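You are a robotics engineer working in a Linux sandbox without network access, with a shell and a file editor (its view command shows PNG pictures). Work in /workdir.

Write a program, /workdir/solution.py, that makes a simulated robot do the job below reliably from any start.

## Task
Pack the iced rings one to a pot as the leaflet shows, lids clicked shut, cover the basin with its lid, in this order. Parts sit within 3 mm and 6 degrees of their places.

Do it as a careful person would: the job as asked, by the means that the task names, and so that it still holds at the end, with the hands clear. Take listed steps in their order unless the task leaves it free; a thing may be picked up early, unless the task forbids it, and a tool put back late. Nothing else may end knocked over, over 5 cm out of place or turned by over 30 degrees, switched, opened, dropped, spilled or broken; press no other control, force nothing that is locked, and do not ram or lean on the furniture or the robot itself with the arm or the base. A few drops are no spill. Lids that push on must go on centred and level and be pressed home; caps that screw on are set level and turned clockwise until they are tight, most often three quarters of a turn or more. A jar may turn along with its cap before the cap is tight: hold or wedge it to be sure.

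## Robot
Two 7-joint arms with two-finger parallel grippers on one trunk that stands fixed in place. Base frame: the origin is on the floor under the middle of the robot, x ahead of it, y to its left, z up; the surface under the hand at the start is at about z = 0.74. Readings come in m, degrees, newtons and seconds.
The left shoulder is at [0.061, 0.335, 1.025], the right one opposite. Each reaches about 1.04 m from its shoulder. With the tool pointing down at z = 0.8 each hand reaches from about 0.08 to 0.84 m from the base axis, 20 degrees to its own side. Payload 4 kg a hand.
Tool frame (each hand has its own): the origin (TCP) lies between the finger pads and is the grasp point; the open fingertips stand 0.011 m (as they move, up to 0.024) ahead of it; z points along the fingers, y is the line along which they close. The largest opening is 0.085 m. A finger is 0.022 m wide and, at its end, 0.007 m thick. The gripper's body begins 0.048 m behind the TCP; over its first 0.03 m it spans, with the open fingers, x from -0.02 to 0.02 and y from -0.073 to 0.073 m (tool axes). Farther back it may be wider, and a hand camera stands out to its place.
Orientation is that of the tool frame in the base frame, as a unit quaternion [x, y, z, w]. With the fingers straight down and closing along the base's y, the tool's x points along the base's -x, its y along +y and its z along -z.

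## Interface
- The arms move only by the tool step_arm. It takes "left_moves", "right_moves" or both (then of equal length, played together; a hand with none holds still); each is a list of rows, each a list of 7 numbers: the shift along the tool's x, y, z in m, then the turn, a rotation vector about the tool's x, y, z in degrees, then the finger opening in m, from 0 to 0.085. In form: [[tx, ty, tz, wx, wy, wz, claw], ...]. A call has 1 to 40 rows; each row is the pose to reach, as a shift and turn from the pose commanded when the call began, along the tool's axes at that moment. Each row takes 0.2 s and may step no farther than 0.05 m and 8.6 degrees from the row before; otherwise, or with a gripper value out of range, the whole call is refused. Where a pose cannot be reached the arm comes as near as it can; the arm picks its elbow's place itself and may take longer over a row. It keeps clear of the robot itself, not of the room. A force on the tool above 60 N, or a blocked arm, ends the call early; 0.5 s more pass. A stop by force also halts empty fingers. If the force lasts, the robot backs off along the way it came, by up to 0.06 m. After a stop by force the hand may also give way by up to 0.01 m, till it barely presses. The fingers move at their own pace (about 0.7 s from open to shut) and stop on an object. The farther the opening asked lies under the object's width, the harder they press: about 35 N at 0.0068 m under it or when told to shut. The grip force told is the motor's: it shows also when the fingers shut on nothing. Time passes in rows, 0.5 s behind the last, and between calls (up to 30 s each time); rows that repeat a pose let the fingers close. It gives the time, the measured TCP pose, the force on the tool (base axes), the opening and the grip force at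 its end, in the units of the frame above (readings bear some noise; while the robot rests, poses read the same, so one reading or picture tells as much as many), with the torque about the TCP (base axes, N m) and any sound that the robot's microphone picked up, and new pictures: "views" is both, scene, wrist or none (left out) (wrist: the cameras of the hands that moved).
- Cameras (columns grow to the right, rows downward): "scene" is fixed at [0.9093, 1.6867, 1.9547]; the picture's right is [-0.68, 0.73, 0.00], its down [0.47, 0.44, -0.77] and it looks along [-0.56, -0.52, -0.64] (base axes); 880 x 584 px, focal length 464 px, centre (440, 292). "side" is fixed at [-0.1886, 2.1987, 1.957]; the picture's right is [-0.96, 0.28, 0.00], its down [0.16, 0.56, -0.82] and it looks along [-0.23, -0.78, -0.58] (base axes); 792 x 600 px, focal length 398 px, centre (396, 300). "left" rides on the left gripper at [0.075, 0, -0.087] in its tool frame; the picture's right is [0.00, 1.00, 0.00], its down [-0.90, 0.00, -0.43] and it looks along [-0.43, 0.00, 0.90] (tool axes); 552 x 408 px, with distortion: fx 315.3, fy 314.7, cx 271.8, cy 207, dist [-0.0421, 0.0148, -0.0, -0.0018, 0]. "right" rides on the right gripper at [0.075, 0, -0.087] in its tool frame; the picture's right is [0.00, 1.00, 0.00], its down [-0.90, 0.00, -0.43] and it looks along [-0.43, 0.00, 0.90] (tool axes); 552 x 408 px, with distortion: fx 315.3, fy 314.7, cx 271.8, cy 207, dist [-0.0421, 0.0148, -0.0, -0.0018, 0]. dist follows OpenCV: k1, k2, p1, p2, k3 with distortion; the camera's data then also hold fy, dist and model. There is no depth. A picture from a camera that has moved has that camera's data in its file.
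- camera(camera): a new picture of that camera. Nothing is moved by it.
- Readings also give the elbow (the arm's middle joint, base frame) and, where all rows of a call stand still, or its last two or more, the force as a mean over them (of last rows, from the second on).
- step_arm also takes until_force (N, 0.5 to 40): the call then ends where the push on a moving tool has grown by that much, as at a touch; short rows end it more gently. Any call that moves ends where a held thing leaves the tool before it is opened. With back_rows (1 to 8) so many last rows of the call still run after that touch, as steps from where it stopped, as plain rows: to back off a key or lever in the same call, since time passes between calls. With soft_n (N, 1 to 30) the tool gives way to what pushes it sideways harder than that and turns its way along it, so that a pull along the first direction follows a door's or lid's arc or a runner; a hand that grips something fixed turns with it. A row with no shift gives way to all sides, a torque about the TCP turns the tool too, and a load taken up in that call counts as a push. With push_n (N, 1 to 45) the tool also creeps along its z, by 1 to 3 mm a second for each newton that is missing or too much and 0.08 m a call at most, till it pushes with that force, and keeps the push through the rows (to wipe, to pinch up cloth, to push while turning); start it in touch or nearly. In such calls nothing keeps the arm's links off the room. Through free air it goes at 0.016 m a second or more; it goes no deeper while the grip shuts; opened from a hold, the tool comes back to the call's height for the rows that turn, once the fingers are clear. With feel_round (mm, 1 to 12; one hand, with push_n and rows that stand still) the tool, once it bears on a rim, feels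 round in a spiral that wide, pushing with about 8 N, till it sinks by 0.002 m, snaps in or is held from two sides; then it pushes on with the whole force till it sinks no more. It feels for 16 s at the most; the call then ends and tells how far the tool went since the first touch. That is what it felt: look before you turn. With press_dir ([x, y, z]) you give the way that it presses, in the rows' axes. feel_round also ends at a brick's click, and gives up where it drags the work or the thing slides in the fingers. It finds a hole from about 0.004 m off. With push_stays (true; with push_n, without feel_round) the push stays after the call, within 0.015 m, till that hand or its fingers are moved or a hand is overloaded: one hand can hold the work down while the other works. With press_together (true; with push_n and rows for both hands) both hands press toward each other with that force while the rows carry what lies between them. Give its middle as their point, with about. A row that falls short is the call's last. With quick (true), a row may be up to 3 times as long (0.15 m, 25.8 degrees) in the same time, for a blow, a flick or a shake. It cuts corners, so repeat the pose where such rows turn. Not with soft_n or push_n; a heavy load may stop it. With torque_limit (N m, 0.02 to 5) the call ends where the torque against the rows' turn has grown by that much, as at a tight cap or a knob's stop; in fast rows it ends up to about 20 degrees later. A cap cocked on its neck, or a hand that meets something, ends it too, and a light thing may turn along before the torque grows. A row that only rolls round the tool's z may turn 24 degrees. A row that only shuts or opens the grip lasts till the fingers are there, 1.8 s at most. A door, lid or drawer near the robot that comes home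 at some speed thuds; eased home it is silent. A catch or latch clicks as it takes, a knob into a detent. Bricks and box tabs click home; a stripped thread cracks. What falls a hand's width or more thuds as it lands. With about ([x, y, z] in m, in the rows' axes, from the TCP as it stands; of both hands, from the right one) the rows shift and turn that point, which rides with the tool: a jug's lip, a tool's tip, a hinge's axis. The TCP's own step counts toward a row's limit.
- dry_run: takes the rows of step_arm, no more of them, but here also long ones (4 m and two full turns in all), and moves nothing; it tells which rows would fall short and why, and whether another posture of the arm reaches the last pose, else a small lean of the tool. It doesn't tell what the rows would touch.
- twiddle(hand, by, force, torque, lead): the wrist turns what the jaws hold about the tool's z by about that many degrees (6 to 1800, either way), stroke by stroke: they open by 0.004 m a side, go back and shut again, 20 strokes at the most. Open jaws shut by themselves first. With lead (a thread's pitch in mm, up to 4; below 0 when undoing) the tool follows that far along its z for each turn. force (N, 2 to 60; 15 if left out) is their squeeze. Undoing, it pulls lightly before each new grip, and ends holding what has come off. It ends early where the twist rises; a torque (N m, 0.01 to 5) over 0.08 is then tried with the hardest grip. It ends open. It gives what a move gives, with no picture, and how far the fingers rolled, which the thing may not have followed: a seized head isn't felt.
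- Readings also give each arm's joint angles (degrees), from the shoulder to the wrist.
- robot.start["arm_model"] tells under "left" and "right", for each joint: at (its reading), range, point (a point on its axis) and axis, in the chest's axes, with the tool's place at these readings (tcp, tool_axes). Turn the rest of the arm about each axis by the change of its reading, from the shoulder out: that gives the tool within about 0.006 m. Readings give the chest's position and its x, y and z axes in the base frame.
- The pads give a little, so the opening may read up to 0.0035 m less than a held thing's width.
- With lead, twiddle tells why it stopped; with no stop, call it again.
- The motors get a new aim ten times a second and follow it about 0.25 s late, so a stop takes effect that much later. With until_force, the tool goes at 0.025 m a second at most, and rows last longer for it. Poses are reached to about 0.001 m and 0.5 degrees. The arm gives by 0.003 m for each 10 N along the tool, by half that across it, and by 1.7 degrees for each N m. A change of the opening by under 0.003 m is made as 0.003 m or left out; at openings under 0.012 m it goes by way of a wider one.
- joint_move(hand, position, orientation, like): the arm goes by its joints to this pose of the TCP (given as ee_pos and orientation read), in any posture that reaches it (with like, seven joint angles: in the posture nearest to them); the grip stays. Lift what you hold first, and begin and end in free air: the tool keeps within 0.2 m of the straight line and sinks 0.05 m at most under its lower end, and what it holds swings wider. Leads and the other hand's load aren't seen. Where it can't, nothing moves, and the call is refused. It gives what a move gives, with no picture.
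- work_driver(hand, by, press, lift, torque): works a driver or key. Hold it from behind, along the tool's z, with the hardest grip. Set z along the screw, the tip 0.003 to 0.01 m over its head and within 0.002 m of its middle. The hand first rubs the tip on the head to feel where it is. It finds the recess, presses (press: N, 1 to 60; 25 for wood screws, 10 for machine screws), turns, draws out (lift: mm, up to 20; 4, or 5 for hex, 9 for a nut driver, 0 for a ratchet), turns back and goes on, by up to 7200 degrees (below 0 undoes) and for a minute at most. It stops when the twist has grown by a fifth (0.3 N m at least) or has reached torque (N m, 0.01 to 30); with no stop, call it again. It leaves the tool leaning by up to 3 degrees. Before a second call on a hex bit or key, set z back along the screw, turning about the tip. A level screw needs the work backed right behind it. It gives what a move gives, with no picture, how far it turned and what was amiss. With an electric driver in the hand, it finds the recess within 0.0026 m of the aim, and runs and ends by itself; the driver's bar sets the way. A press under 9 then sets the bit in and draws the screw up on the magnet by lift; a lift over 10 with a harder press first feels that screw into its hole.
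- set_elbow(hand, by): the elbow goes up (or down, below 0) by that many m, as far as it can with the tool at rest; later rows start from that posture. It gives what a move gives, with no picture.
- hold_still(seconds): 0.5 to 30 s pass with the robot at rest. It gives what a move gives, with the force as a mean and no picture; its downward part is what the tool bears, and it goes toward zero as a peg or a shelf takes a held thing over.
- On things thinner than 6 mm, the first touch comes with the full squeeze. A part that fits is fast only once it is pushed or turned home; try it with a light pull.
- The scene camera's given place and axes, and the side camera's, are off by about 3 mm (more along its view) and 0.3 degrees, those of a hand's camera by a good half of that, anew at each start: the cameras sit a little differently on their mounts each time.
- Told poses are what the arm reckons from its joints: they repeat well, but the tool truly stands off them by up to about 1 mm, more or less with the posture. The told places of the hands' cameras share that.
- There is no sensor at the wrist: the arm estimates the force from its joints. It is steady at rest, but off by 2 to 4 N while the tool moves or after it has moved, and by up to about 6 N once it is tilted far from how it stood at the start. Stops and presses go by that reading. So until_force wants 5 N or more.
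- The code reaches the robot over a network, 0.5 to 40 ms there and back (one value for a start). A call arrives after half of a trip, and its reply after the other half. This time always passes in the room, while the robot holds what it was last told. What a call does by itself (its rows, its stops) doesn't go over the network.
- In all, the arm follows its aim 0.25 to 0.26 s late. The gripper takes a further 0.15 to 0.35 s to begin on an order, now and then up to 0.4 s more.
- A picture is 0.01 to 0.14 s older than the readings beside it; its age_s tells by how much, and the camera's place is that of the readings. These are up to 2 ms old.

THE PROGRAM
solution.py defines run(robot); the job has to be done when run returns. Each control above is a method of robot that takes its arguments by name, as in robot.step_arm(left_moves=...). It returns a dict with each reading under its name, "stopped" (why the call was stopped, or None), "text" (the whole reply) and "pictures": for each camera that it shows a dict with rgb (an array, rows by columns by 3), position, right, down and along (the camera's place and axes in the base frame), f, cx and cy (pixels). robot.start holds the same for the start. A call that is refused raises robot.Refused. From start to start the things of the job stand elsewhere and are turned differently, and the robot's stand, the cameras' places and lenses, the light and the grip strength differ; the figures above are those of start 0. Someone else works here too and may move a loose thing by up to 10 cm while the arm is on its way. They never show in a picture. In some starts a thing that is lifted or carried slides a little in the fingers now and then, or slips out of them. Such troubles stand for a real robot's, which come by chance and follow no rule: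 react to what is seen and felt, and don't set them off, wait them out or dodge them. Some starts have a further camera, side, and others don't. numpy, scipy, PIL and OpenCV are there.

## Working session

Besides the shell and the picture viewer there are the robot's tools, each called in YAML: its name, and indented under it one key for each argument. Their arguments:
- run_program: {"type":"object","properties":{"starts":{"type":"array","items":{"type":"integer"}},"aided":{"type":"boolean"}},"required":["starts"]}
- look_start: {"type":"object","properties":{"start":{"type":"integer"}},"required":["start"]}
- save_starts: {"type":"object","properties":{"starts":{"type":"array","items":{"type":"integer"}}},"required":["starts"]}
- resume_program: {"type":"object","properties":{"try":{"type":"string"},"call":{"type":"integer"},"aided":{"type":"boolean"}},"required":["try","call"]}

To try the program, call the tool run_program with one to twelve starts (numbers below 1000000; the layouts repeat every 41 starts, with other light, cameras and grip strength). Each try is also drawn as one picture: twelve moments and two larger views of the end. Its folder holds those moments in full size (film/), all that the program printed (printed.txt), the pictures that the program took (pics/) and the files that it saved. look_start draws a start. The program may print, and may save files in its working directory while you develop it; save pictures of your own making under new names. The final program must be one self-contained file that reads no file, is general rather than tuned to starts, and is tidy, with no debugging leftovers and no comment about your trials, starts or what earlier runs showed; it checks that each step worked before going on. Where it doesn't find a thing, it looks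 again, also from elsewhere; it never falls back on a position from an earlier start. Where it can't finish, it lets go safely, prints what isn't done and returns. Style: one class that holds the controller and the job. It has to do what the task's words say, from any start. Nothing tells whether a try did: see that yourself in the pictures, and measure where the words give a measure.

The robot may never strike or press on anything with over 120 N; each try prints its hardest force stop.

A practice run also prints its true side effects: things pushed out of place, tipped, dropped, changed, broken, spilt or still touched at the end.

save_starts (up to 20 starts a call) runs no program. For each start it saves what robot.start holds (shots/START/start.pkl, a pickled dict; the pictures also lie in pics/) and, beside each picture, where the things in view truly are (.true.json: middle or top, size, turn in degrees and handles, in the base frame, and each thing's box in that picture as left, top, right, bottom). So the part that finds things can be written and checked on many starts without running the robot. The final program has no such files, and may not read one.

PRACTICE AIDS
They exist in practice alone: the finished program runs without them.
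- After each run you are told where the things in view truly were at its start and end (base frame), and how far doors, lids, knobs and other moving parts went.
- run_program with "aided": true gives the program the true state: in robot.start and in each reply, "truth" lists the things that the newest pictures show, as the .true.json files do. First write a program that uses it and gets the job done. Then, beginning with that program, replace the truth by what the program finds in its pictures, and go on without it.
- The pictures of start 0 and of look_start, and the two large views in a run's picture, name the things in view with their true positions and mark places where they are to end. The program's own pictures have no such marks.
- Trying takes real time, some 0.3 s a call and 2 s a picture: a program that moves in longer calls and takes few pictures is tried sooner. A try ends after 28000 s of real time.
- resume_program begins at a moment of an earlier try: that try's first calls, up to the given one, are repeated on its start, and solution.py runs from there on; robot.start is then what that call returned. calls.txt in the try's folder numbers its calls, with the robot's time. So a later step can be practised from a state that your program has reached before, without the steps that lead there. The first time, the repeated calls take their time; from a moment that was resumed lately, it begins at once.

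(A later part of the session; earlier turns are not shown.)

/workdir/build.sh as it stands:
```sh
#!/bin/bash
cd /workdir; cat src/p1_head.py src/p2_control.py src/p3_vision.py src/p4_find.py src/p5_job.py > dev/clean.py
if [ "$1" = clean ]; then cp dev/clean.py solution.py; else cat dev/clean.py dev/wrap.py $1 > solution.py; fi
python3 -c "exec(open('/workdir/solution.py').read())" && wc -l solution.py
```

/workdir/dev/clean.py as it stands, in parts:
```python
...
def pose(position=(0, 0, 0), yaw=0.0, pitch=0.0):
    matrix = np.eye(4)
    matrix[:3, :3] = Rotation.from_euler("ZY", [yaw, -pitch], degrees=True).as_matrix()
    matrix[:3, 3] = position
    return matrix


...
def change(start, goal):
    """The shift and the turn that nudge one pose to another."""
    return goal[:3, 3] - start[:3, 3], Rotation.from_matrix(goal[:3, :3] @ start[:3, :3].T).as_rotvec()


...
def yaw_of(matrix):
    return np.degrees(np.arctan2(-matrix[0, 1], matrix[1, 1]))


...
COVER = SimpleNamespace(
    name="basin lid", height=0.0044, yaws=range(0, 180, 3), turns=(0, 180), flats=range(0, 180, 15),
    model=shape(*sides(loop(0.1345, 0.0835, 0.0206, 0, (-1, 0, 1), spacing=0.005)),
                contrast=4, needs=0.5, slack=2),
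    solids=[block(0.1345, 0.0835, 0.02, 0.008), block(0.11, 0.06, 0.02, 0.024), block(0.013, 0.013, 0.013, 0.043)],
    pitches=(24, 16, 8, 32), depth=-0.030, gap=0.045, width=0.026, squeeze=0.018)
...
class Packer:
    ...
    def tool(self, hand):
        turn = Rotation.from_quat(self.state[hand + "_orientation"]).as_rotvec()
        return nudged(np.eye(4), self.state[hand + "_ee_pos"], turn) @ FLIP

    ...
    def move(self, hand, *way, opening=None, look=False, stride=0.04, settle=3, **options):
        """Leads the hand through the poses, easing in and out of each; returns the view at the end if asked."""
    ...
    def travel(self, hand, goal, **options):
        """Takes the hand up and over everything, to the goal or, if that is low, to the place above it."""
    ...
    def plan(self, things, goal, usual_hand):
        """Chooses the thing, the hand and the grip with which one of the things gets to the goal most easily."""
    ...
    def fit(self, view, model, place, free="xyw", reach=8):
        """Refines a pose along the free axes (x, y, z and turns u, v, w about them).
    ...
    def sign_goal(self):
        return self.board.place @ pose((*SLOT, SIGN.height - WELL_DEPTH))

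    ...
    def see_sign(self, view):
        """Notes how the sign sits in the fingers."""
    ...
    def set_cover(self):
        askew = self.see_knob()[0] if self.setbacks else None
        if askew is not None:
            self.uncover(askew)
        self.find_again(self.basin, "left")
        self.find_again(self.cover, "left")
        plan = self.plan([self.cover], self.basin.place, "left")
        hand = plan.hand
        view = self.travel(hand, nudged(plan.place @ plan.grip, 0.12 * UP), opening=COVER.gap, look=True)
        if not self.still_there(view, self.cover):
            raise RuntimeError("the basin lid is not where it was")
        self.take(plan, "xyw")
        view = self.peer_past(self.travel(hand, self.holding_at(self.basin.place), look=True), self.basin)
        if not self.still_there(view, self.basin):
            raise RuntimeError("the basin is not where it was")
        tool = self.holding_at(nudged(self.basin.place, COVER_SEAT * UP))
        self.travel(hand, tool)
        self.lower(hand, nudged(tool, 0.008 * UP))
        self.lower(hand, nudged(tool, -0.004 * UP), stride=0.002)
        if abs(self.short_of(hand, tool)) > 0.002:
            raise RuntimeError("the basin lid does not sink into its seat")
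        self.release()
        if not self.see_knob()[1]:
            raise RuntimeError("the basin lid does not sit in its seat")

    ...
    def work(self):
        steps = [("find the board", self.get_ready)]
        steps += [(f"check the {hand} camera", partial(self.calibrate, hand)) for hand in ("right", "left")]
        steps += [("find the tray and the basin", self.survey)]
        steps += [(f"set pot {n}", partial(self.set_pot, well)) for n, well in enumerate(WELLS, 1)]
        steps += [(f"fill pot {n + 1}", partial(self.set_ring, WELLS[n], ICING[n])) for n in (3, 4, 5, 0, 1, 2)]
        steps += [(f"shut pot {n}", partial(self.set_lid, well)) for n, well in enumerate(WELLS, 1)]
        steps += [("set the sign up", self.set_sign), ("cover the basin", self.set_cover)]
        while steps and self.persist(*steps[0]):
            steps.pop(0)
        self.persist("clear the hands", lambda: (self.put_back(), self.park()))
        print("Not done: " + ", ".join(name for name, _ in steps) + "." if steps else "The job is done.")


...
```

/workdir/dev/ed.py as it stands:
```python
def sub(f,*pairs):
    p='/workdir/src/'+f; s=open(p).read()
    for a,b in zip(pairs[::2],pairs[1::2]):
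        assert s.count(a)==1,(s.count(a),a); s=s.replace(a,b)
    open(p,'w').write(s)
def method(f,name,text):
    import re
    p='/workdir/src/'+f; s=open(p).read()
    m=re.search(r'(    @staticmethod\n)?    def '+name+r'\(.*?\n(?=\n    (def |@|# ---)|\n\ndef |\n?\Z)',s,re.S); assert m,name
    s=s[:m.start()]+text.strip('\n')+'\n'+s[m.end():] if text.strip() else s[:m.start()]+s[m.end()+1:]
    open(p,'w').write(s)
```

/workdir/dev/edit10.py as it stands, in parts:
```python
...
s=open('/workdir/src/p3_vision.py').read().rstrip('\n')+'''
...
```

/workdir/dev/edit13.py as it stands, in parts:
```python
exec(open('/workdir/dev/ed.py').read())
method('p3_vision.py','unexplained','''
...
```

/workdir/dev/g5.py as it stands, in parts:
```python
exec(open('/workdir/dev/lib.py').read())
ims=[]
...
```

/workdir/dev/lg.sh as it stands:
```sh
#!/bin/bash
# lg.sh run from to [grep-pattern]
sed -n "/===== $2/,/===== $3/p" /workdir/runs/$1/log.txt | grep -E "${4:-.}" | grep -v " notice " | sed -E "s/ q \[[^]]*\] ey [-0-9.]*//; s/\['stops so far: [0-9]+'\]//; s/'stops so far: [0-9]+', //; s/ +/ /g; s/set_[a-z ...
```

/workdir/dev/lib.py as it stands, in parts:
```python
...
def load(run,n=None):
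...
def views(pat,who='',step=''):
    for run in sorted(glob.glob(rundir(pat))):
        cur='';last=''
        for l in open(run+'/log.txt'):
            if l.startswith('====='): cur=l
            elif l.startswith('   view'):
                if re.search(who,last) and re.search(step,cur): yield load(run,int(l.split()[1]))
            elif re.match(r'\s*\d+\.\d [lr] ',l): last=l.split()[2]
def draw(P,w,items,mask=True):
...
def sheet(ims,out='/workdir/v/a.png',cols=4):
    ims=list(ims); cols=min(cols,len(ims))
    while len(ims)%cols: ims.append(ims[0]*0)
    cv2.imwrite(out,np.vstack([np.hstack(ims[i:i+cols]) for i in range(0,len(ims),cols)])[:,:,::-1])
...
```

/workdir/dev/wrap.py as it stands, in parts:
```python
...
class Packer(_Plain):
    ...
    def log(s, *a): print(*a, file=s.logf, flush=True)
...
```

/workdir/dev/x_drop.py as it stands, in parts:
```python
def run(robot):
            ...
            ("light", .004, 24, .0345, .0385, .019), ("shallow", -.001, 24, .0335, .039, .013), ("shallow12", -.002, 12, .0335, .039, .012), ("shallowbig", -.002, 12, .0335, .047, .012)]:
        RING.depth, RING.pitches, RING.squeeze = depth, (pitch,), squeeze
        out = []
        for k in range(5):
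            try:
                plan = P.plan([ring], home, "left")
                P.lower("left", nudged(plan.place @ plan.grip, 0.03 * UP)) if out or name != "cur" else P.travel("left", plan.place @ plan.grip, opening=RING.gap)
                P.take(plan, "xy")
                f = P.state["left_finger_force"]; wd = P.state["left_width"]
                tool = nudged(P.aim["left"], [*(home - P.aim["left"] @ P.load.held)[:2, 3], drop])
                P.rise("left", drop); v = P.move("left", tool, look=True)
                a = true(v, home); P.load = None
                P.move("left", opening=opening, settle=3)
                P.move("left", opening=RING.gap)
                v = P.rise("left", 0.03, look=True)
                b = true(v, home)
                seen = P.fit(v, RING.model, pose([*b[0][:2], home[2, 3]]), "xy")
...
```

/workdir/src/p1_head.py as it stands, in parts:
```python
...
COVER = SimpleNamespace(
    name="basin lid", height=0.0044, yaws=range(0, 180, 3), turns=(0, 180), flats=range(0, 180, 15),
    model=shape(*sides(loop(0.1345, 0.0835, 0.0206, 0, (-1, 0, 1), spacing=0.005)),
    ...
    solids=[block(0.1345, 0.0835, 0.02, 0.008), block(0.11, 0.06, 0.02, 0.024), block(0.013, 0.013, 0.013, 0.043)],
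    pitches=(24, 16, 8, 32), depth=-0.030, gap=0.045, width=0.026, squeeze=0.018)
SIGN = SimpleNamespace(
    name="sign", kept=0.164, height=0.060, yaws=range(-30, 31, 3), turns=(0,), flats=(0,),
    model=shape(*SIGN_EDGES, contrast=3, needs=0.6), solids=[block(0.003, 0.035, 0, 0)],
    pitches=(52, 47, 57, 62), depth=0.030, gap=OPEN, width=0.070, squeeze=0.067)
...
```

```bash
cd /workdir && for s in 54 56 61 36 37 38 39 55; do echo "--- $s"; W=170 dev/lg.sh 025_start$s "set the sign" "cover" "sign_stands|insert_sign>.*lower|!!!!|release|see_sign|SLOT" | head -12; done
```

```text
--- 54
 see_sign [-0.0001 -0. -0.0006] [0. 0.0091 0.0014]
1035.2 r insert_sign>aim_sign>lower n20 p [ 0.7417 -0.0149 0.8088] y0 pi52 e [-0.2 -0.2 -0.6] 0.1 F [-2.1, 0.8, 0.4] w 0.07 12.2 
 see_sign [0. 0. 0.0001] [-0. -0.0026 -0.0008]
 fit SLOT_ALONE aim_sign ok sup 0.96 sh 0.54 [ 0.6639 -0.0149 0.757 ] y0.0 d [-0.4 -0.1 0. ] 
1040.6 r insert_sign>lower n21 p [ 0.7369 -0.0144 0.7948] y0 pi52 e [0.5 0.6 1.5] 0.3 F [-1.7, -0.5, 2.6] w 0.07 11.7 
1041.9 r release n4 p [ 0.7368 -0.0143 0.794 ] y0 pi52 e [-0.1 0.1 -0.8] 0.0 F [-2.6, -0.2, -0.2] w 0.0853 0.1 
1043.8 r release>rise n7 p [ 0.7365 -0.014 0.8391] y0 pi52 e [-0.4 0.4 -0.4] 0.2 F [-2.5, 0.1, 0.0] w 0.0853 0.0 
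 fit SIGN_FACE sign_stands NO sup 0.00 sh 1.00 [ 0.7404 -0.0147 0.807 ] y0.0 d [-1.5 0.2 0. ] 
 fit SIGN_FACE sign_stands NO sup 0.46 sh 1.00 [ 0.7435 -0.0132 0.8068] y0.0 d [-2.7 1.7 0. ] 
 fit SIGN_FACE sign_stands NO sup 0.42 sh 1.00 [ 0.7384 -0.0145 0.8068] y0.0 d [0.8 0.4 0. ] 
!!!! RuntimeError('the sign does not stand in its slot')
 fit SIGN_FACE sign_stands NO sup 0.00 sh 1.00 [ 0.7401 -0.0144 0.807 ] y0.0 d [-1.7 0.2 0. ] 
--- 56
 see_sign [ 0.0004 0. -0.0006] [0. 0.002 0.0007]
 940.9 r insert_sign>aim_sign>lower n20 p [0.8529 0.1089 0.8105] y1 pi52 e [0.4 0.5 0.5] 0.1 F [1.1, 0.0, 0.4] w 0.0699 14.6 
 see_sign [-0.0001 0. -0.0001] [ 0. 0.0006 -0.0017]
 fit SLOT_ALONE aim_sign ok sup 1.00 sh 0.54 [0.7759 0.1066 0.757 ] y1.1 d [-0.1 -0.3 0. ] 
 946.3 r insert_sign>lower n21 p [0.8475 0.1082 0.7954] y1 pi52 e [-0. 0.2 1.3] 0.2 F [0.1, -0.9, 2.1] w 0.0699 14.3 
 948.1 r release n4 p [0.847 0.1083 0.7943] y1 pi52 e [-0.5 0.1 -1.1] 0.1 F [-0.7, -0.6, -0.3] w 0.0853 0.0 
 950.1 r release>rise n7 p [0.8476 0.1083 0.84 ] y1 pi52 e [0.3 0.1 0. ] 0.1 F [0.0, -1.6, -0.1] w 0.0853 0.1 
 fit SIGN_FACE sign_stands NO sup 0.00 sh 1.00 [0.8522 0.1086 0.807 ] y1.1 d [-1.8 0.4 0. ] 
 fit SIGN_FACE sign_stands NO sup 0.00 sh 1.00 [0.8595 0.114 0.8068] y1.1 d [1.2 5.8 0. ] 
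 fit SIGN_FACE sign_stands NO sup 0.44 sh 1.00 [0.8501 0.1086 0.8068] y1.1 d [0.4 0.5 0. ] 
!!!! RuntimeError('the sign does not stand in its slot')
 fit SIGN_FACE sign_stands NO sup 0.00 sh 1.00 [0.8522 0.1087 0.807 ] y1.1 d [-1.7 0.1 0. ] 
--- 61
 see_sign [ 0.0006 0.0003 -0.0004] [-0. 0.0004 -0.0022]
 986.5 r insert_sign>aim_sign>lower n20 p [0.8532 0.0039 0.8101] y0 pi52 e [ 0. 0.2 -0.1] 0.1 F [0.8, 0.3, -0.6] w 0.0701 9.4 
 see_sign [ 0. -0.0001 0.0002] [ 0. -0.0004 -0.0002]
 fit SLOT_ALONE aim_sign ok sup 1.00 sh 0.54 [0.7763 0.004 0.757 ] y-0.1 d [-0.3 -0.2 0. ] 
 992.0 r insert_sign>lower n21 p [0.8481 0.0034 0.7957] y0 pi52 e [ 0.3 -0.3 1.7] 0.2 F [-0.7, 0.9, 1.6] w 0.0701 9.5 
 993.4 r release n4 p [0.8479 0.0035 0.7946] y0 pi52 e [-0.2 0.1 -1.1] 0.0 F [-0.3, 0.8, -0.4] w 0.0851 0.0 
 995.3 r release>rise n7 p [0.8479 0.0032 0.8401] y0 pi52 e [-0.1 -0.2 -0.2] 0.0 F [1.4, 0.8, -2.4] w 0.0851 0.0 
 fit SIGN_FACE sign_stands NO sup 0.00 sh 0.97 [0.8556 0.018 0.807 ] y-0.1 d [ 1.3 14.2 0. ] 
 fit SIGN_FACE sign_stands NO sup 0.00 sh 1.00 [0.8573 0.0086 0.8068] y-0.1 d [-1.3 4.7 0. ] 
 fit SIGN_FACE sign_stands NO sup 0.29 sh 1.00 [0.8488 0.0036 0.8068] y-0.1 d [-1.2 -0.3 0. ] 
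!!!! RuntimeError('the sign does not stand in its slot')
 fit SIGN_FACE sign_stands NO sup 0.00 sh 1.00 [ 0.8535 -0.0004 0.807 ] y-0.2 d [-0.8 -4.4 0. ] 
--- 36
 see_sign [ 0.0001 0.0004 -0.0004] [-0. 0.0023 0.0018]
1002.7 r insert_sign>aim_sign>lower n20 p [0.8569 0.0917 0.8103] y-0 pi52 e [-0.4 0.1 0.2] 0.3 F [-0.2, 0.4, -0.7] w 0.0699 12.4 
 see_sign [ 0.0001 -0.0005 0. ] [-0. -0.0022 -0.0022]
 fit SLOT_ALONE aim_sign ok sup 1.00 sh 0.52 [0.7804 0.0916 0.757 ] y0.1 d [ 0.1 -0.4 0. ] 
1007.9 r insert_sign>lower n20 p [0.852 0.0922 0.7957] y-0 pi52 e [-0.3 0.3 1.6] 0.2 F [-0.5, -0.2, 3.5] w 0.0699 13.0 
1009.2 r release n4 p [0.8519 0.0922 0.7945] y-0 pi52 e [-0.1 -0. -1.2] 0.0 F [-0.1, 0.5, 0.3] w 0.0853 0.1 
1011.2 r release>rise n7 p [0.8519 0.092 0.8393] y-0 pi52 e [-0.1 -0.2 -0.9] 0.0 F [0.0, 0.9, -0.9] w 0.0853 0.1 
 fit SIGN_FACE sign_stands ok sup 1.00 sh 1.00 [0.8582 0.0923 0.807 ] y0.1 d [-0.2 0.6 0. ] 
--- 37
 see_sign [ 0.0005 -0.0003 -0.0002] [-0. 0.0011 -0.0002]
1153.3 r insert_sign>aim_sign>lower n20 p [ 0.7002 -0.0244 0.8096] y-1 pi52 e [ 0.2 0. -0.5] 0.3 F [1.2, -0.4, 2.0] w 0.0699 10.7 
 see_sign [-0.0001 0.0002 -0.0002] [ 0. -0.0006 0.0006]
 fit SLOT_ALONE aim_sign ok sup 1.00 sh 0.52 [ 0.6234 -0.024 0.757 ] y-0.7 d [-0.2 -0.2 0. ] 
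1158.7 r insert_sign>lower n21 p [ 0.6955 -0.0243 0.7956] y-1 pi52 e [0.6 0.4 1.3] 0.1 F [-0.6, -1.7, 6.0] w 0.0699 10.9 
1160.0 r release n4 p [ 0.6956 -0.0243 0.7948] y-1 pi52 e [ 0.1 0. -0.8] 0.1 F [-0.1, -1.4, 2.0] w 0.0853 0.0 
1161.9 r release>rise n7 p [ 0.6957 -0.0247 0.8397] y-1 pi52 e [ 0.2 -0.4 -0.6] 0.0 F [0.5, -1.0, 0.6] w 0.0853 0.1 
 fit SIGN_FACE sign_stands ok sup 0.98 sh 1.00 [ 0.7019 -0.0245 0.807 ] y-0.7 d [0.5 0.4 0. ] 
--- 38
 see_sign [ 0.0002 0.0003 -0.0002] [-0. 0.0083 -0.0017]
 934.1 r insert_sign>aim_sign>lower n20 p [0.7426 0.0573 0.8102] y-0 pi52 e [ 0.5 -0.4 0.1] 0.2 F [-1.6, 1.9, -2.3] w 0.0701 8.0 
 see_sign [ 0. -0.0001 0.0001] [-0. -0.0041 0.0008]
 fit SLOT_ALONE aim_sign ok sup 0.96 sh 0.54 [0.6655 0.0588 0.757 ] y-0.7 d [ 0.1 -0.3 0. ] 
 939.5 r insert_sign>lower n21 p [0.7376 0.0576 0.7954] y-1 pi52 e [0.4 0.1 1.4] 0.2 F [-2.5, 0.5, 1.0] w 0.0701 7.9 
 940.9 r release n4 p [0.7376 0.0575 0.7944] y-1 pi52 e [ 0. -0.1 -1. ] 0.0 F [-2.4, 0.7, -2.5] w 0.0853 0.0 
 942.8 r release>rise n7 p [0.7373 0.0578 0.8395] y-1 pi52 e [-0.3 0.2 -0.5] 0.0 F [-1.6, 1.0, -1.5] w 0.0853 0.0 
 fit SIGN_FACE sign_stands ok sup 1.00 sh 1.00 [0.7441 0.0577 0.807 ] y-0.7 d [ 0.6 -0.1 0. ] 
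--- 39
 see_sign [-0. 0. -0.0003] [-0. 0.0027 0.003 ]
 963.2 r insert_sign>aim_sign>lower n21 p [ 0.751 -0.0204 0.8106] y-0 pi52 e [-0.5 0.2 0.5] 0.2 F [0.5, -2.6, 1.7] w 0.07 7.1 
 see_sign [ 0.0003 -0.0003 -0.0002] [-0. -0.0015 -0.0008]
 fit SLOT_ALONE aim_sign ok sup 0.96 sh 0.54 [ 0.674 -0.021 0.757] y-0.1 d [-0.3 -0.7 0. ] 
 968.6 r insert_sign>lower n21 p [ 0.746 -0.0201 0.796 ] y-0 pi52 e [0.1 0.7 1.7] 0.3 F [-1.4, -2.5, 5.3] w 0.07 7.4 
 969.9 r release n4 p [ 0.7458 -0.0205 0.7953] y-0 pi52 e [-0.2 -0.4 -0.7] 0.3 F [-0.6, -3.2, 1.5] w 0.0852 0.1 
 971.8 r release>rise n7 p [ 0.7463 -0.0204 0.8402] y-0 pi52 e [ 0.4 -0.1 -0.5] 0.2 F [-0.4, -2.7, 0.9] w 0.0852 0.2 
 fit SIGN_FACE sign_stands ok sup 1.00 sh 1.00 [ 0.7521 -0.0202 0.807 ] y-0.1 d [0.1 0.9 0. ] 
--- 55
 see_sign [ 0.0004 -0.0006 -0.0005] [-0. 0.0073 -0.0012]
 993.2 r insert_sign>aim_sign>lower n20 p [0.7045 0.138 0.8107] y2 pi52 e [0.1 0.5 0.2] 0.3 F [0.8, -3.0, 1.9] w 0.0699 8.3 
 see_sign [ 0. -0.0001 0.0003] [ 0. -0.0023 -0.0041]
 fit SLOT_ALONE aim_sign ok sup 0.88 sh 0.54 [0.6276 0.1347 0.757 ] y1.5 d [0. 0. 0.] 
 998.5 r insert_sign>lower n20 p [0.7 0.1375 0.7957] y2 pi53 e [0.7 0.2 1.5] 0.2 F [0.6, -3.9, 4.7] w 0.0699 8.6 
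 999.8 r release n4 p [0.6997 0.1371 0.795 ] y2 pi53 e [-0.3 -0.4 -0.7] 0.1 F [1.7, -3.0, 1.5] w 0.0852 0.0 
1001.7 r release>rise n7 p [0.6999 0.1368 0.8395] y2 pi53 e [ 0. -0.5 -0.9] 0.0 F [0.5, -3.3, 0.1] w 0.0852 0.1 
 fit SIGN_FACE sign_stands ok sup 0.98 sh 1.00 [0.7058 0.1374 0.807 ] y1.5 d [0.2 0.6 0. ] 
```

```bash
cd /workdir && cat > dev/c7.py <<'EOF'
exec(open('/workdir/dev/lib.py').read())
ims=[]
for P,w in views('02[0-5]_*','peer_past>travel$','cover the'):
    T=w.tool@P.load.held; s=P.fit(w,COVER.model,T,'xyzuvw',reach=24); sh,tu=change(T,s.place)
    A=pose(yaw=yaw_of(w.tool))[:3,:3]
    L=open(glob.glob('/workdir/runs/02[0-5]_start'+w.name.split('/')[0])[-1]+'/log.txt').read()
    print(w.name[:8],f'sup {s.support:.2f} sh {s.shown:.2f}','shift',(sh@A*1e3).round(1),'turn',np.degrees(tu@A).round(1),'flat',round((yaw_of(w.tool)-yaw_of(T))%180),'w',w.d['state']['left_width'],'not sink' in L)
    if w.name.split('/')[0] in('37','55','57','59','58','60'): ims.append(draw(P,w,[(COVER.model,T)]))
sheet(ims[:9],cols=3)
EOF
python3 dev/c7.py
```

```text
3/v130 c sup 0.37 sh 0.61 shift [-1.7 -7.1 -1.1] turn [3.3 3.1 0.3] flat 75 w 0.0255 False
5/v135 c sup 0.65 sh 0.55 shift [ 1.2 11.7  4.8] turn [-3.6  0.9 -0.4] flat 105 w 0.0256 False
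6/v128 c sup 0.37 sh 0.57 shift [  1.4 -10.1  -0.8] turn [ 4.8 -2.1 -0.6] flat 60 w 0.0264 False
7/v126 c sup 0.29 sh 0.60 shift [ 0.7 -7.6 -0.3] turn [ 3.4  3.6 -0.4] flat 75 w 0.0255 False
8/v131 c sup 0.39 sh 0.59 shift [ -5.9 -10.4   4.8] turn [ 3.7 -0.   0.1] flat 90 w 0.0265 False
10/v130  sup 0.32 sh 0.54 shift [  1.6 -11.2  -0.2] turn [ 6.2 -4.7 -1.3] flat 45 w 0.0255 False
11/v140  sup 0.62 sh 0.52 shift [-0.6 -1.9  1.2] turn [2.6 1.9 1.4] flat 30 w 0.0264 False
4/v125 c sup 0.35 sh 0.54 shift [5.8 0.4 2.2] turn [-1.1  5.7 -2.6] flat 30 w 0.0265 False
9/v134 c sup 0.65 sh 0.62 shift [ 3.4 -0.8  2.2] turn [-0.   0.2 -0. ] flat 60 w 0.0264 False
30/v233  sup 0.43 sh 0.61 shift [-3.  -8.8 -0.2] turn [ 3.6 -0.9 -0.1] flat 75 w 0.0256 False
31/v272  sup 0.37 sh 0.53 shift [ 1.4 12.7  4. ] turn [-4.5  1.6 -0.6] flat 105 w 0.0255 False
35/v234  sup 0.45 sh 0.60 shift [ 2.6 11.9 -0.5] turn [-5.3  0.5  1.1] flat 75 w 0.0256 False
36/v134  sup 0.71 sh 0.52 shift [-2.9 19.5  5.2] turn [-6.4  0.6 -1.5] flat 105 w 0.0255 False
37/v151  sup 0.40 sh 0.55 shift [  4.8 -22.5   3.8] turn [7.3 1.8 3.5] flat 60 w 0.0265 True
37/v159  sup 0.36 sh 0.55 shift [  7.  -22.    6.5] turn [7.1 4.6 1.1] flat 60 w 0.0265 True
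38/v127  sup 0.37 sh 0.55 shift [  0.5 -21.8   6.4] turn [7.8 2.4 0.8] flat 75 w 0.0257 False
39/v127  sup 0.45 sh 0.58 shift [-1.6 -1.6  0.9] turn [ 0.1 -5.1 -0.4] flat 75 w 0.0256 False
54/v137  sup 0.38 sh 0.55 shift [6.1 5.9 4.3] turn [-1.  -3.9 -2.5] flat 60 w 0.0265 False
55/v129  sup 0.43 sh 0.45 shift [-10.8   5.3  11.3] turn [  4.6 -10.1   2.7] flat 45 w 0.0255 True
55/v139  sup 0.71 sh 0.46 shift [-1.8  0.8 -0.4] turn [ 0.  -0.  -0.3] flat 30 w 0.0264 True
56/v128  sup 0.60 sh 0.56 shift [ 0.9 18.5  3.2] turn [-7.  -0.9 -1.1] flat 105 w 0.0257 False
57/v137  sup 0.36 sh 0.43 shift [10.4 -1.1 -4.1] turn [-1.7 -1.5 -0.4] flat 15 w 0.0257 True
57/v145  sup 0.27 sh 0.55 shift [-0.  22.2  5.2] turn [-8.3  2.2 -0.1] flat 105 w 0.0257 True
58/v131  sup 0.39 sh 0.59 shift [-2.1 -8.6  0.9] turn [ 3.8 -1.2 -1. ] flat 75 w 0.0257 False
59/v133  sup 0.45 sh 0.60 shift [ 0.   4.4 -2.9] turn [-3.3  5.4  0.2] flat 45 w 0.0255 True
59/v141  sup 0.30 sh 0.55 shift [-5.4 16.7  2.3] turn [-7.8 -0.2  1.5] flat 45 w 0.0255 True
60/v127  sup 0.61 sh 0.45 shift [ 4.  -6.4  2.1] turn [10.1 -0.5  0.5] flat 15 w 0.0255 False
61/v132  sup 0.46 sh 0.55 shift [-2.1 11.1  1.2] turn [-5.7  1.7  1. ] flat 45 w 0.0256 False
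```

View /workdir/v/a.png

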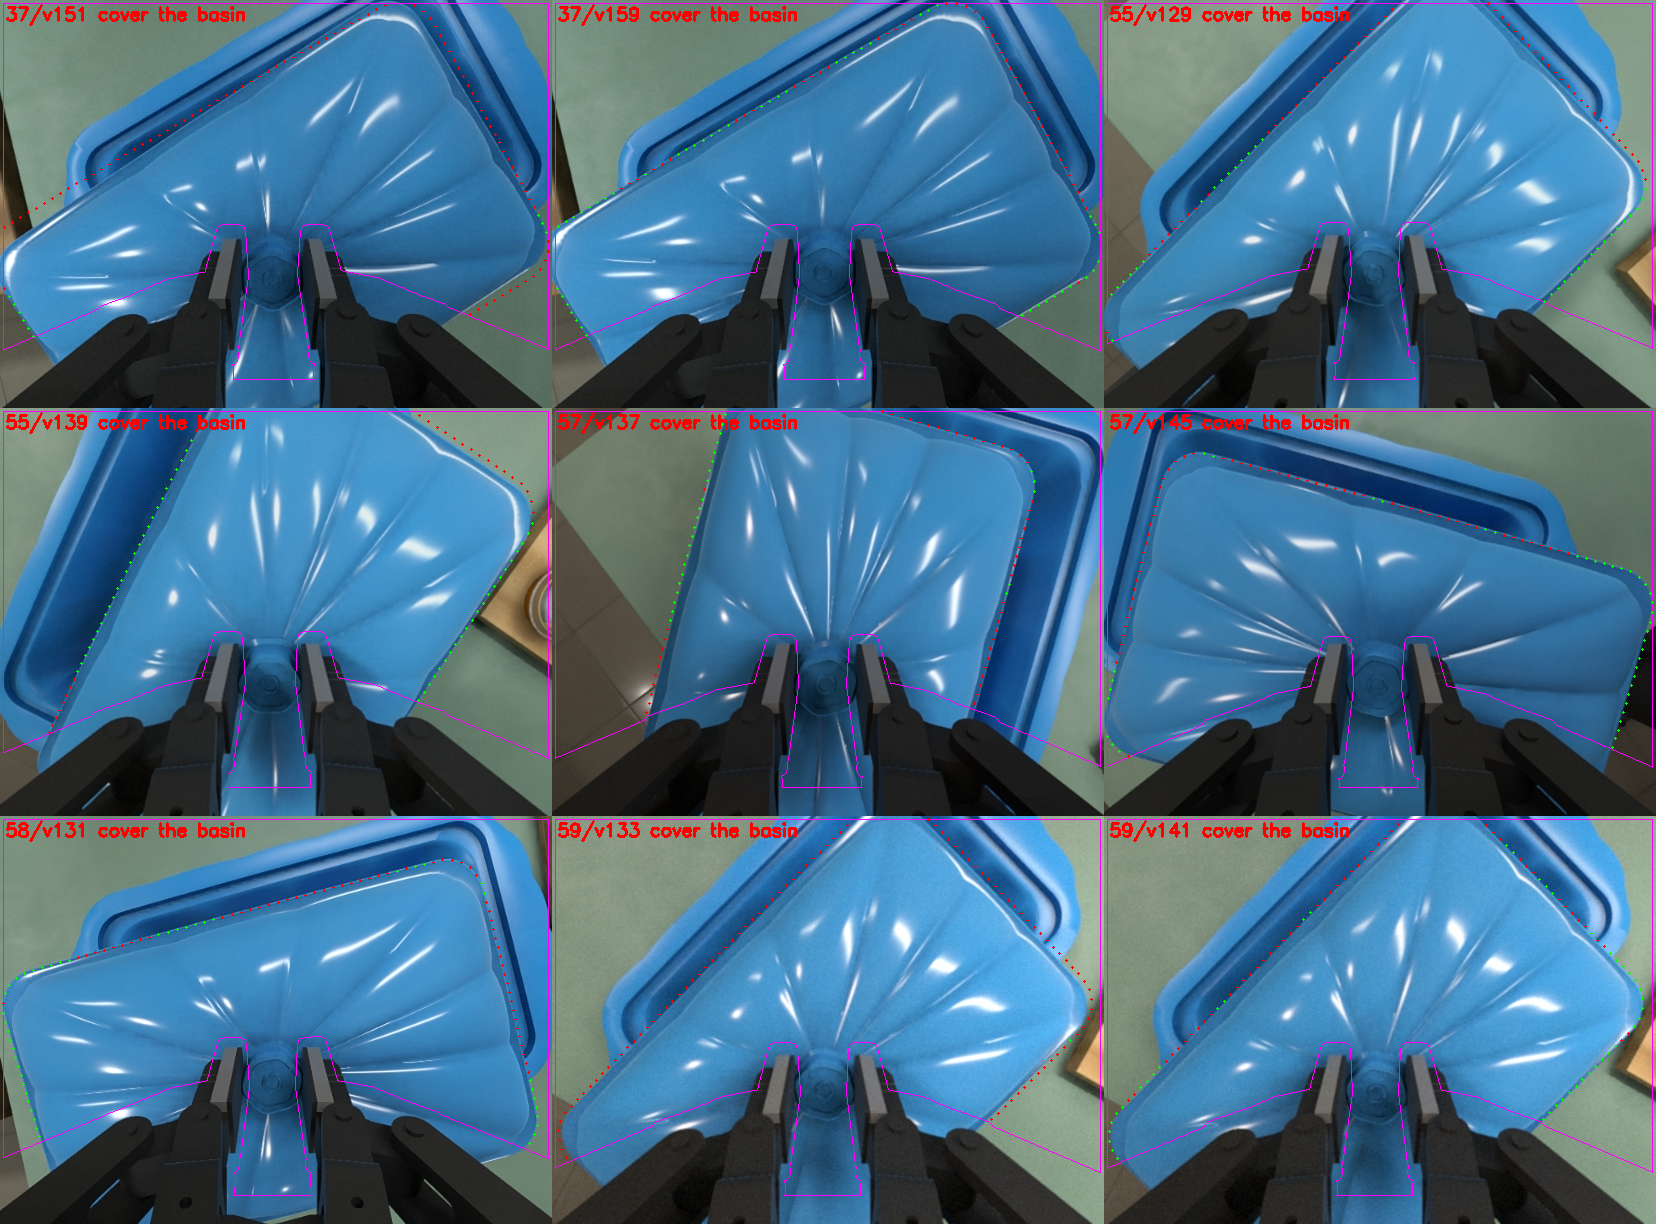

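```bash
cd /workdir && python3 - <<'EOF'
exec(open('dev/ed.py').read())
sub('p1_head.py','flats=range(0, 180, 15),','flats=range(15, 180, 30),',
 'gap=0.045, width=0.026,','gap=0.045, width=0.0256,')
EOF
cat > dev/x_q.py <<'EOF'

_Q = Packer
class Packer(_Q):
    def persist(s, name, step):
        if name.startswith(SKIP): return True
        return super().persist(name, step)
EOF
cat > dev/x_p.py <<'EOF'
SKIP=("set pot","fill","shut")
_R = Packer
class Packer(_R):
    def release(s):
        if s.load.thing.kind is SIGN:
            v = s.move(s.load.hand, look=True); s.see_sign(v); T = v.tool @ s.load.held
            s.log("LEAN", np.degrees(np.arcsin(T[0,2])).round(1), ((T - s.sign_goal())[:3,3]*1e3).round(1), [(t['centre'], t['tilt']) for t in v.truth if t['name'] in ('flavour sign','filling board')])
            v = super().release()
            s.log("AFTER", [(t['centre'], t['tilt']) for t in v.truth if t['name'] in ('flavour sign','filling board')])
            return v
        return super().release()
    def take(s, plan, free):
        super().take(plan, free)
        if plan.thing.kind is COVER:
            v = s.travel(plan.hand, s.aim[plan.hand], look=True)
            s.log("LIFTED", v.n, [(t['centre'], t['tilt'], t.get('turn')) for t in v.truth if t['name'] == 'wide blue lid'])
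EOF
./build.sh "dev/x_q.py dev/x_p.py"; python3 - <<'EOF'
import pickle
d=pickle.load(open('/workdir/runs/024_start30/v233.pkl','rb'));t=d['state']['truth'];t=t['things'] if isinstance(t,dict) else t
print([x for x in t if 'blue' in x['name']])
EOF
```

```text
1371 solution.py
[]
```

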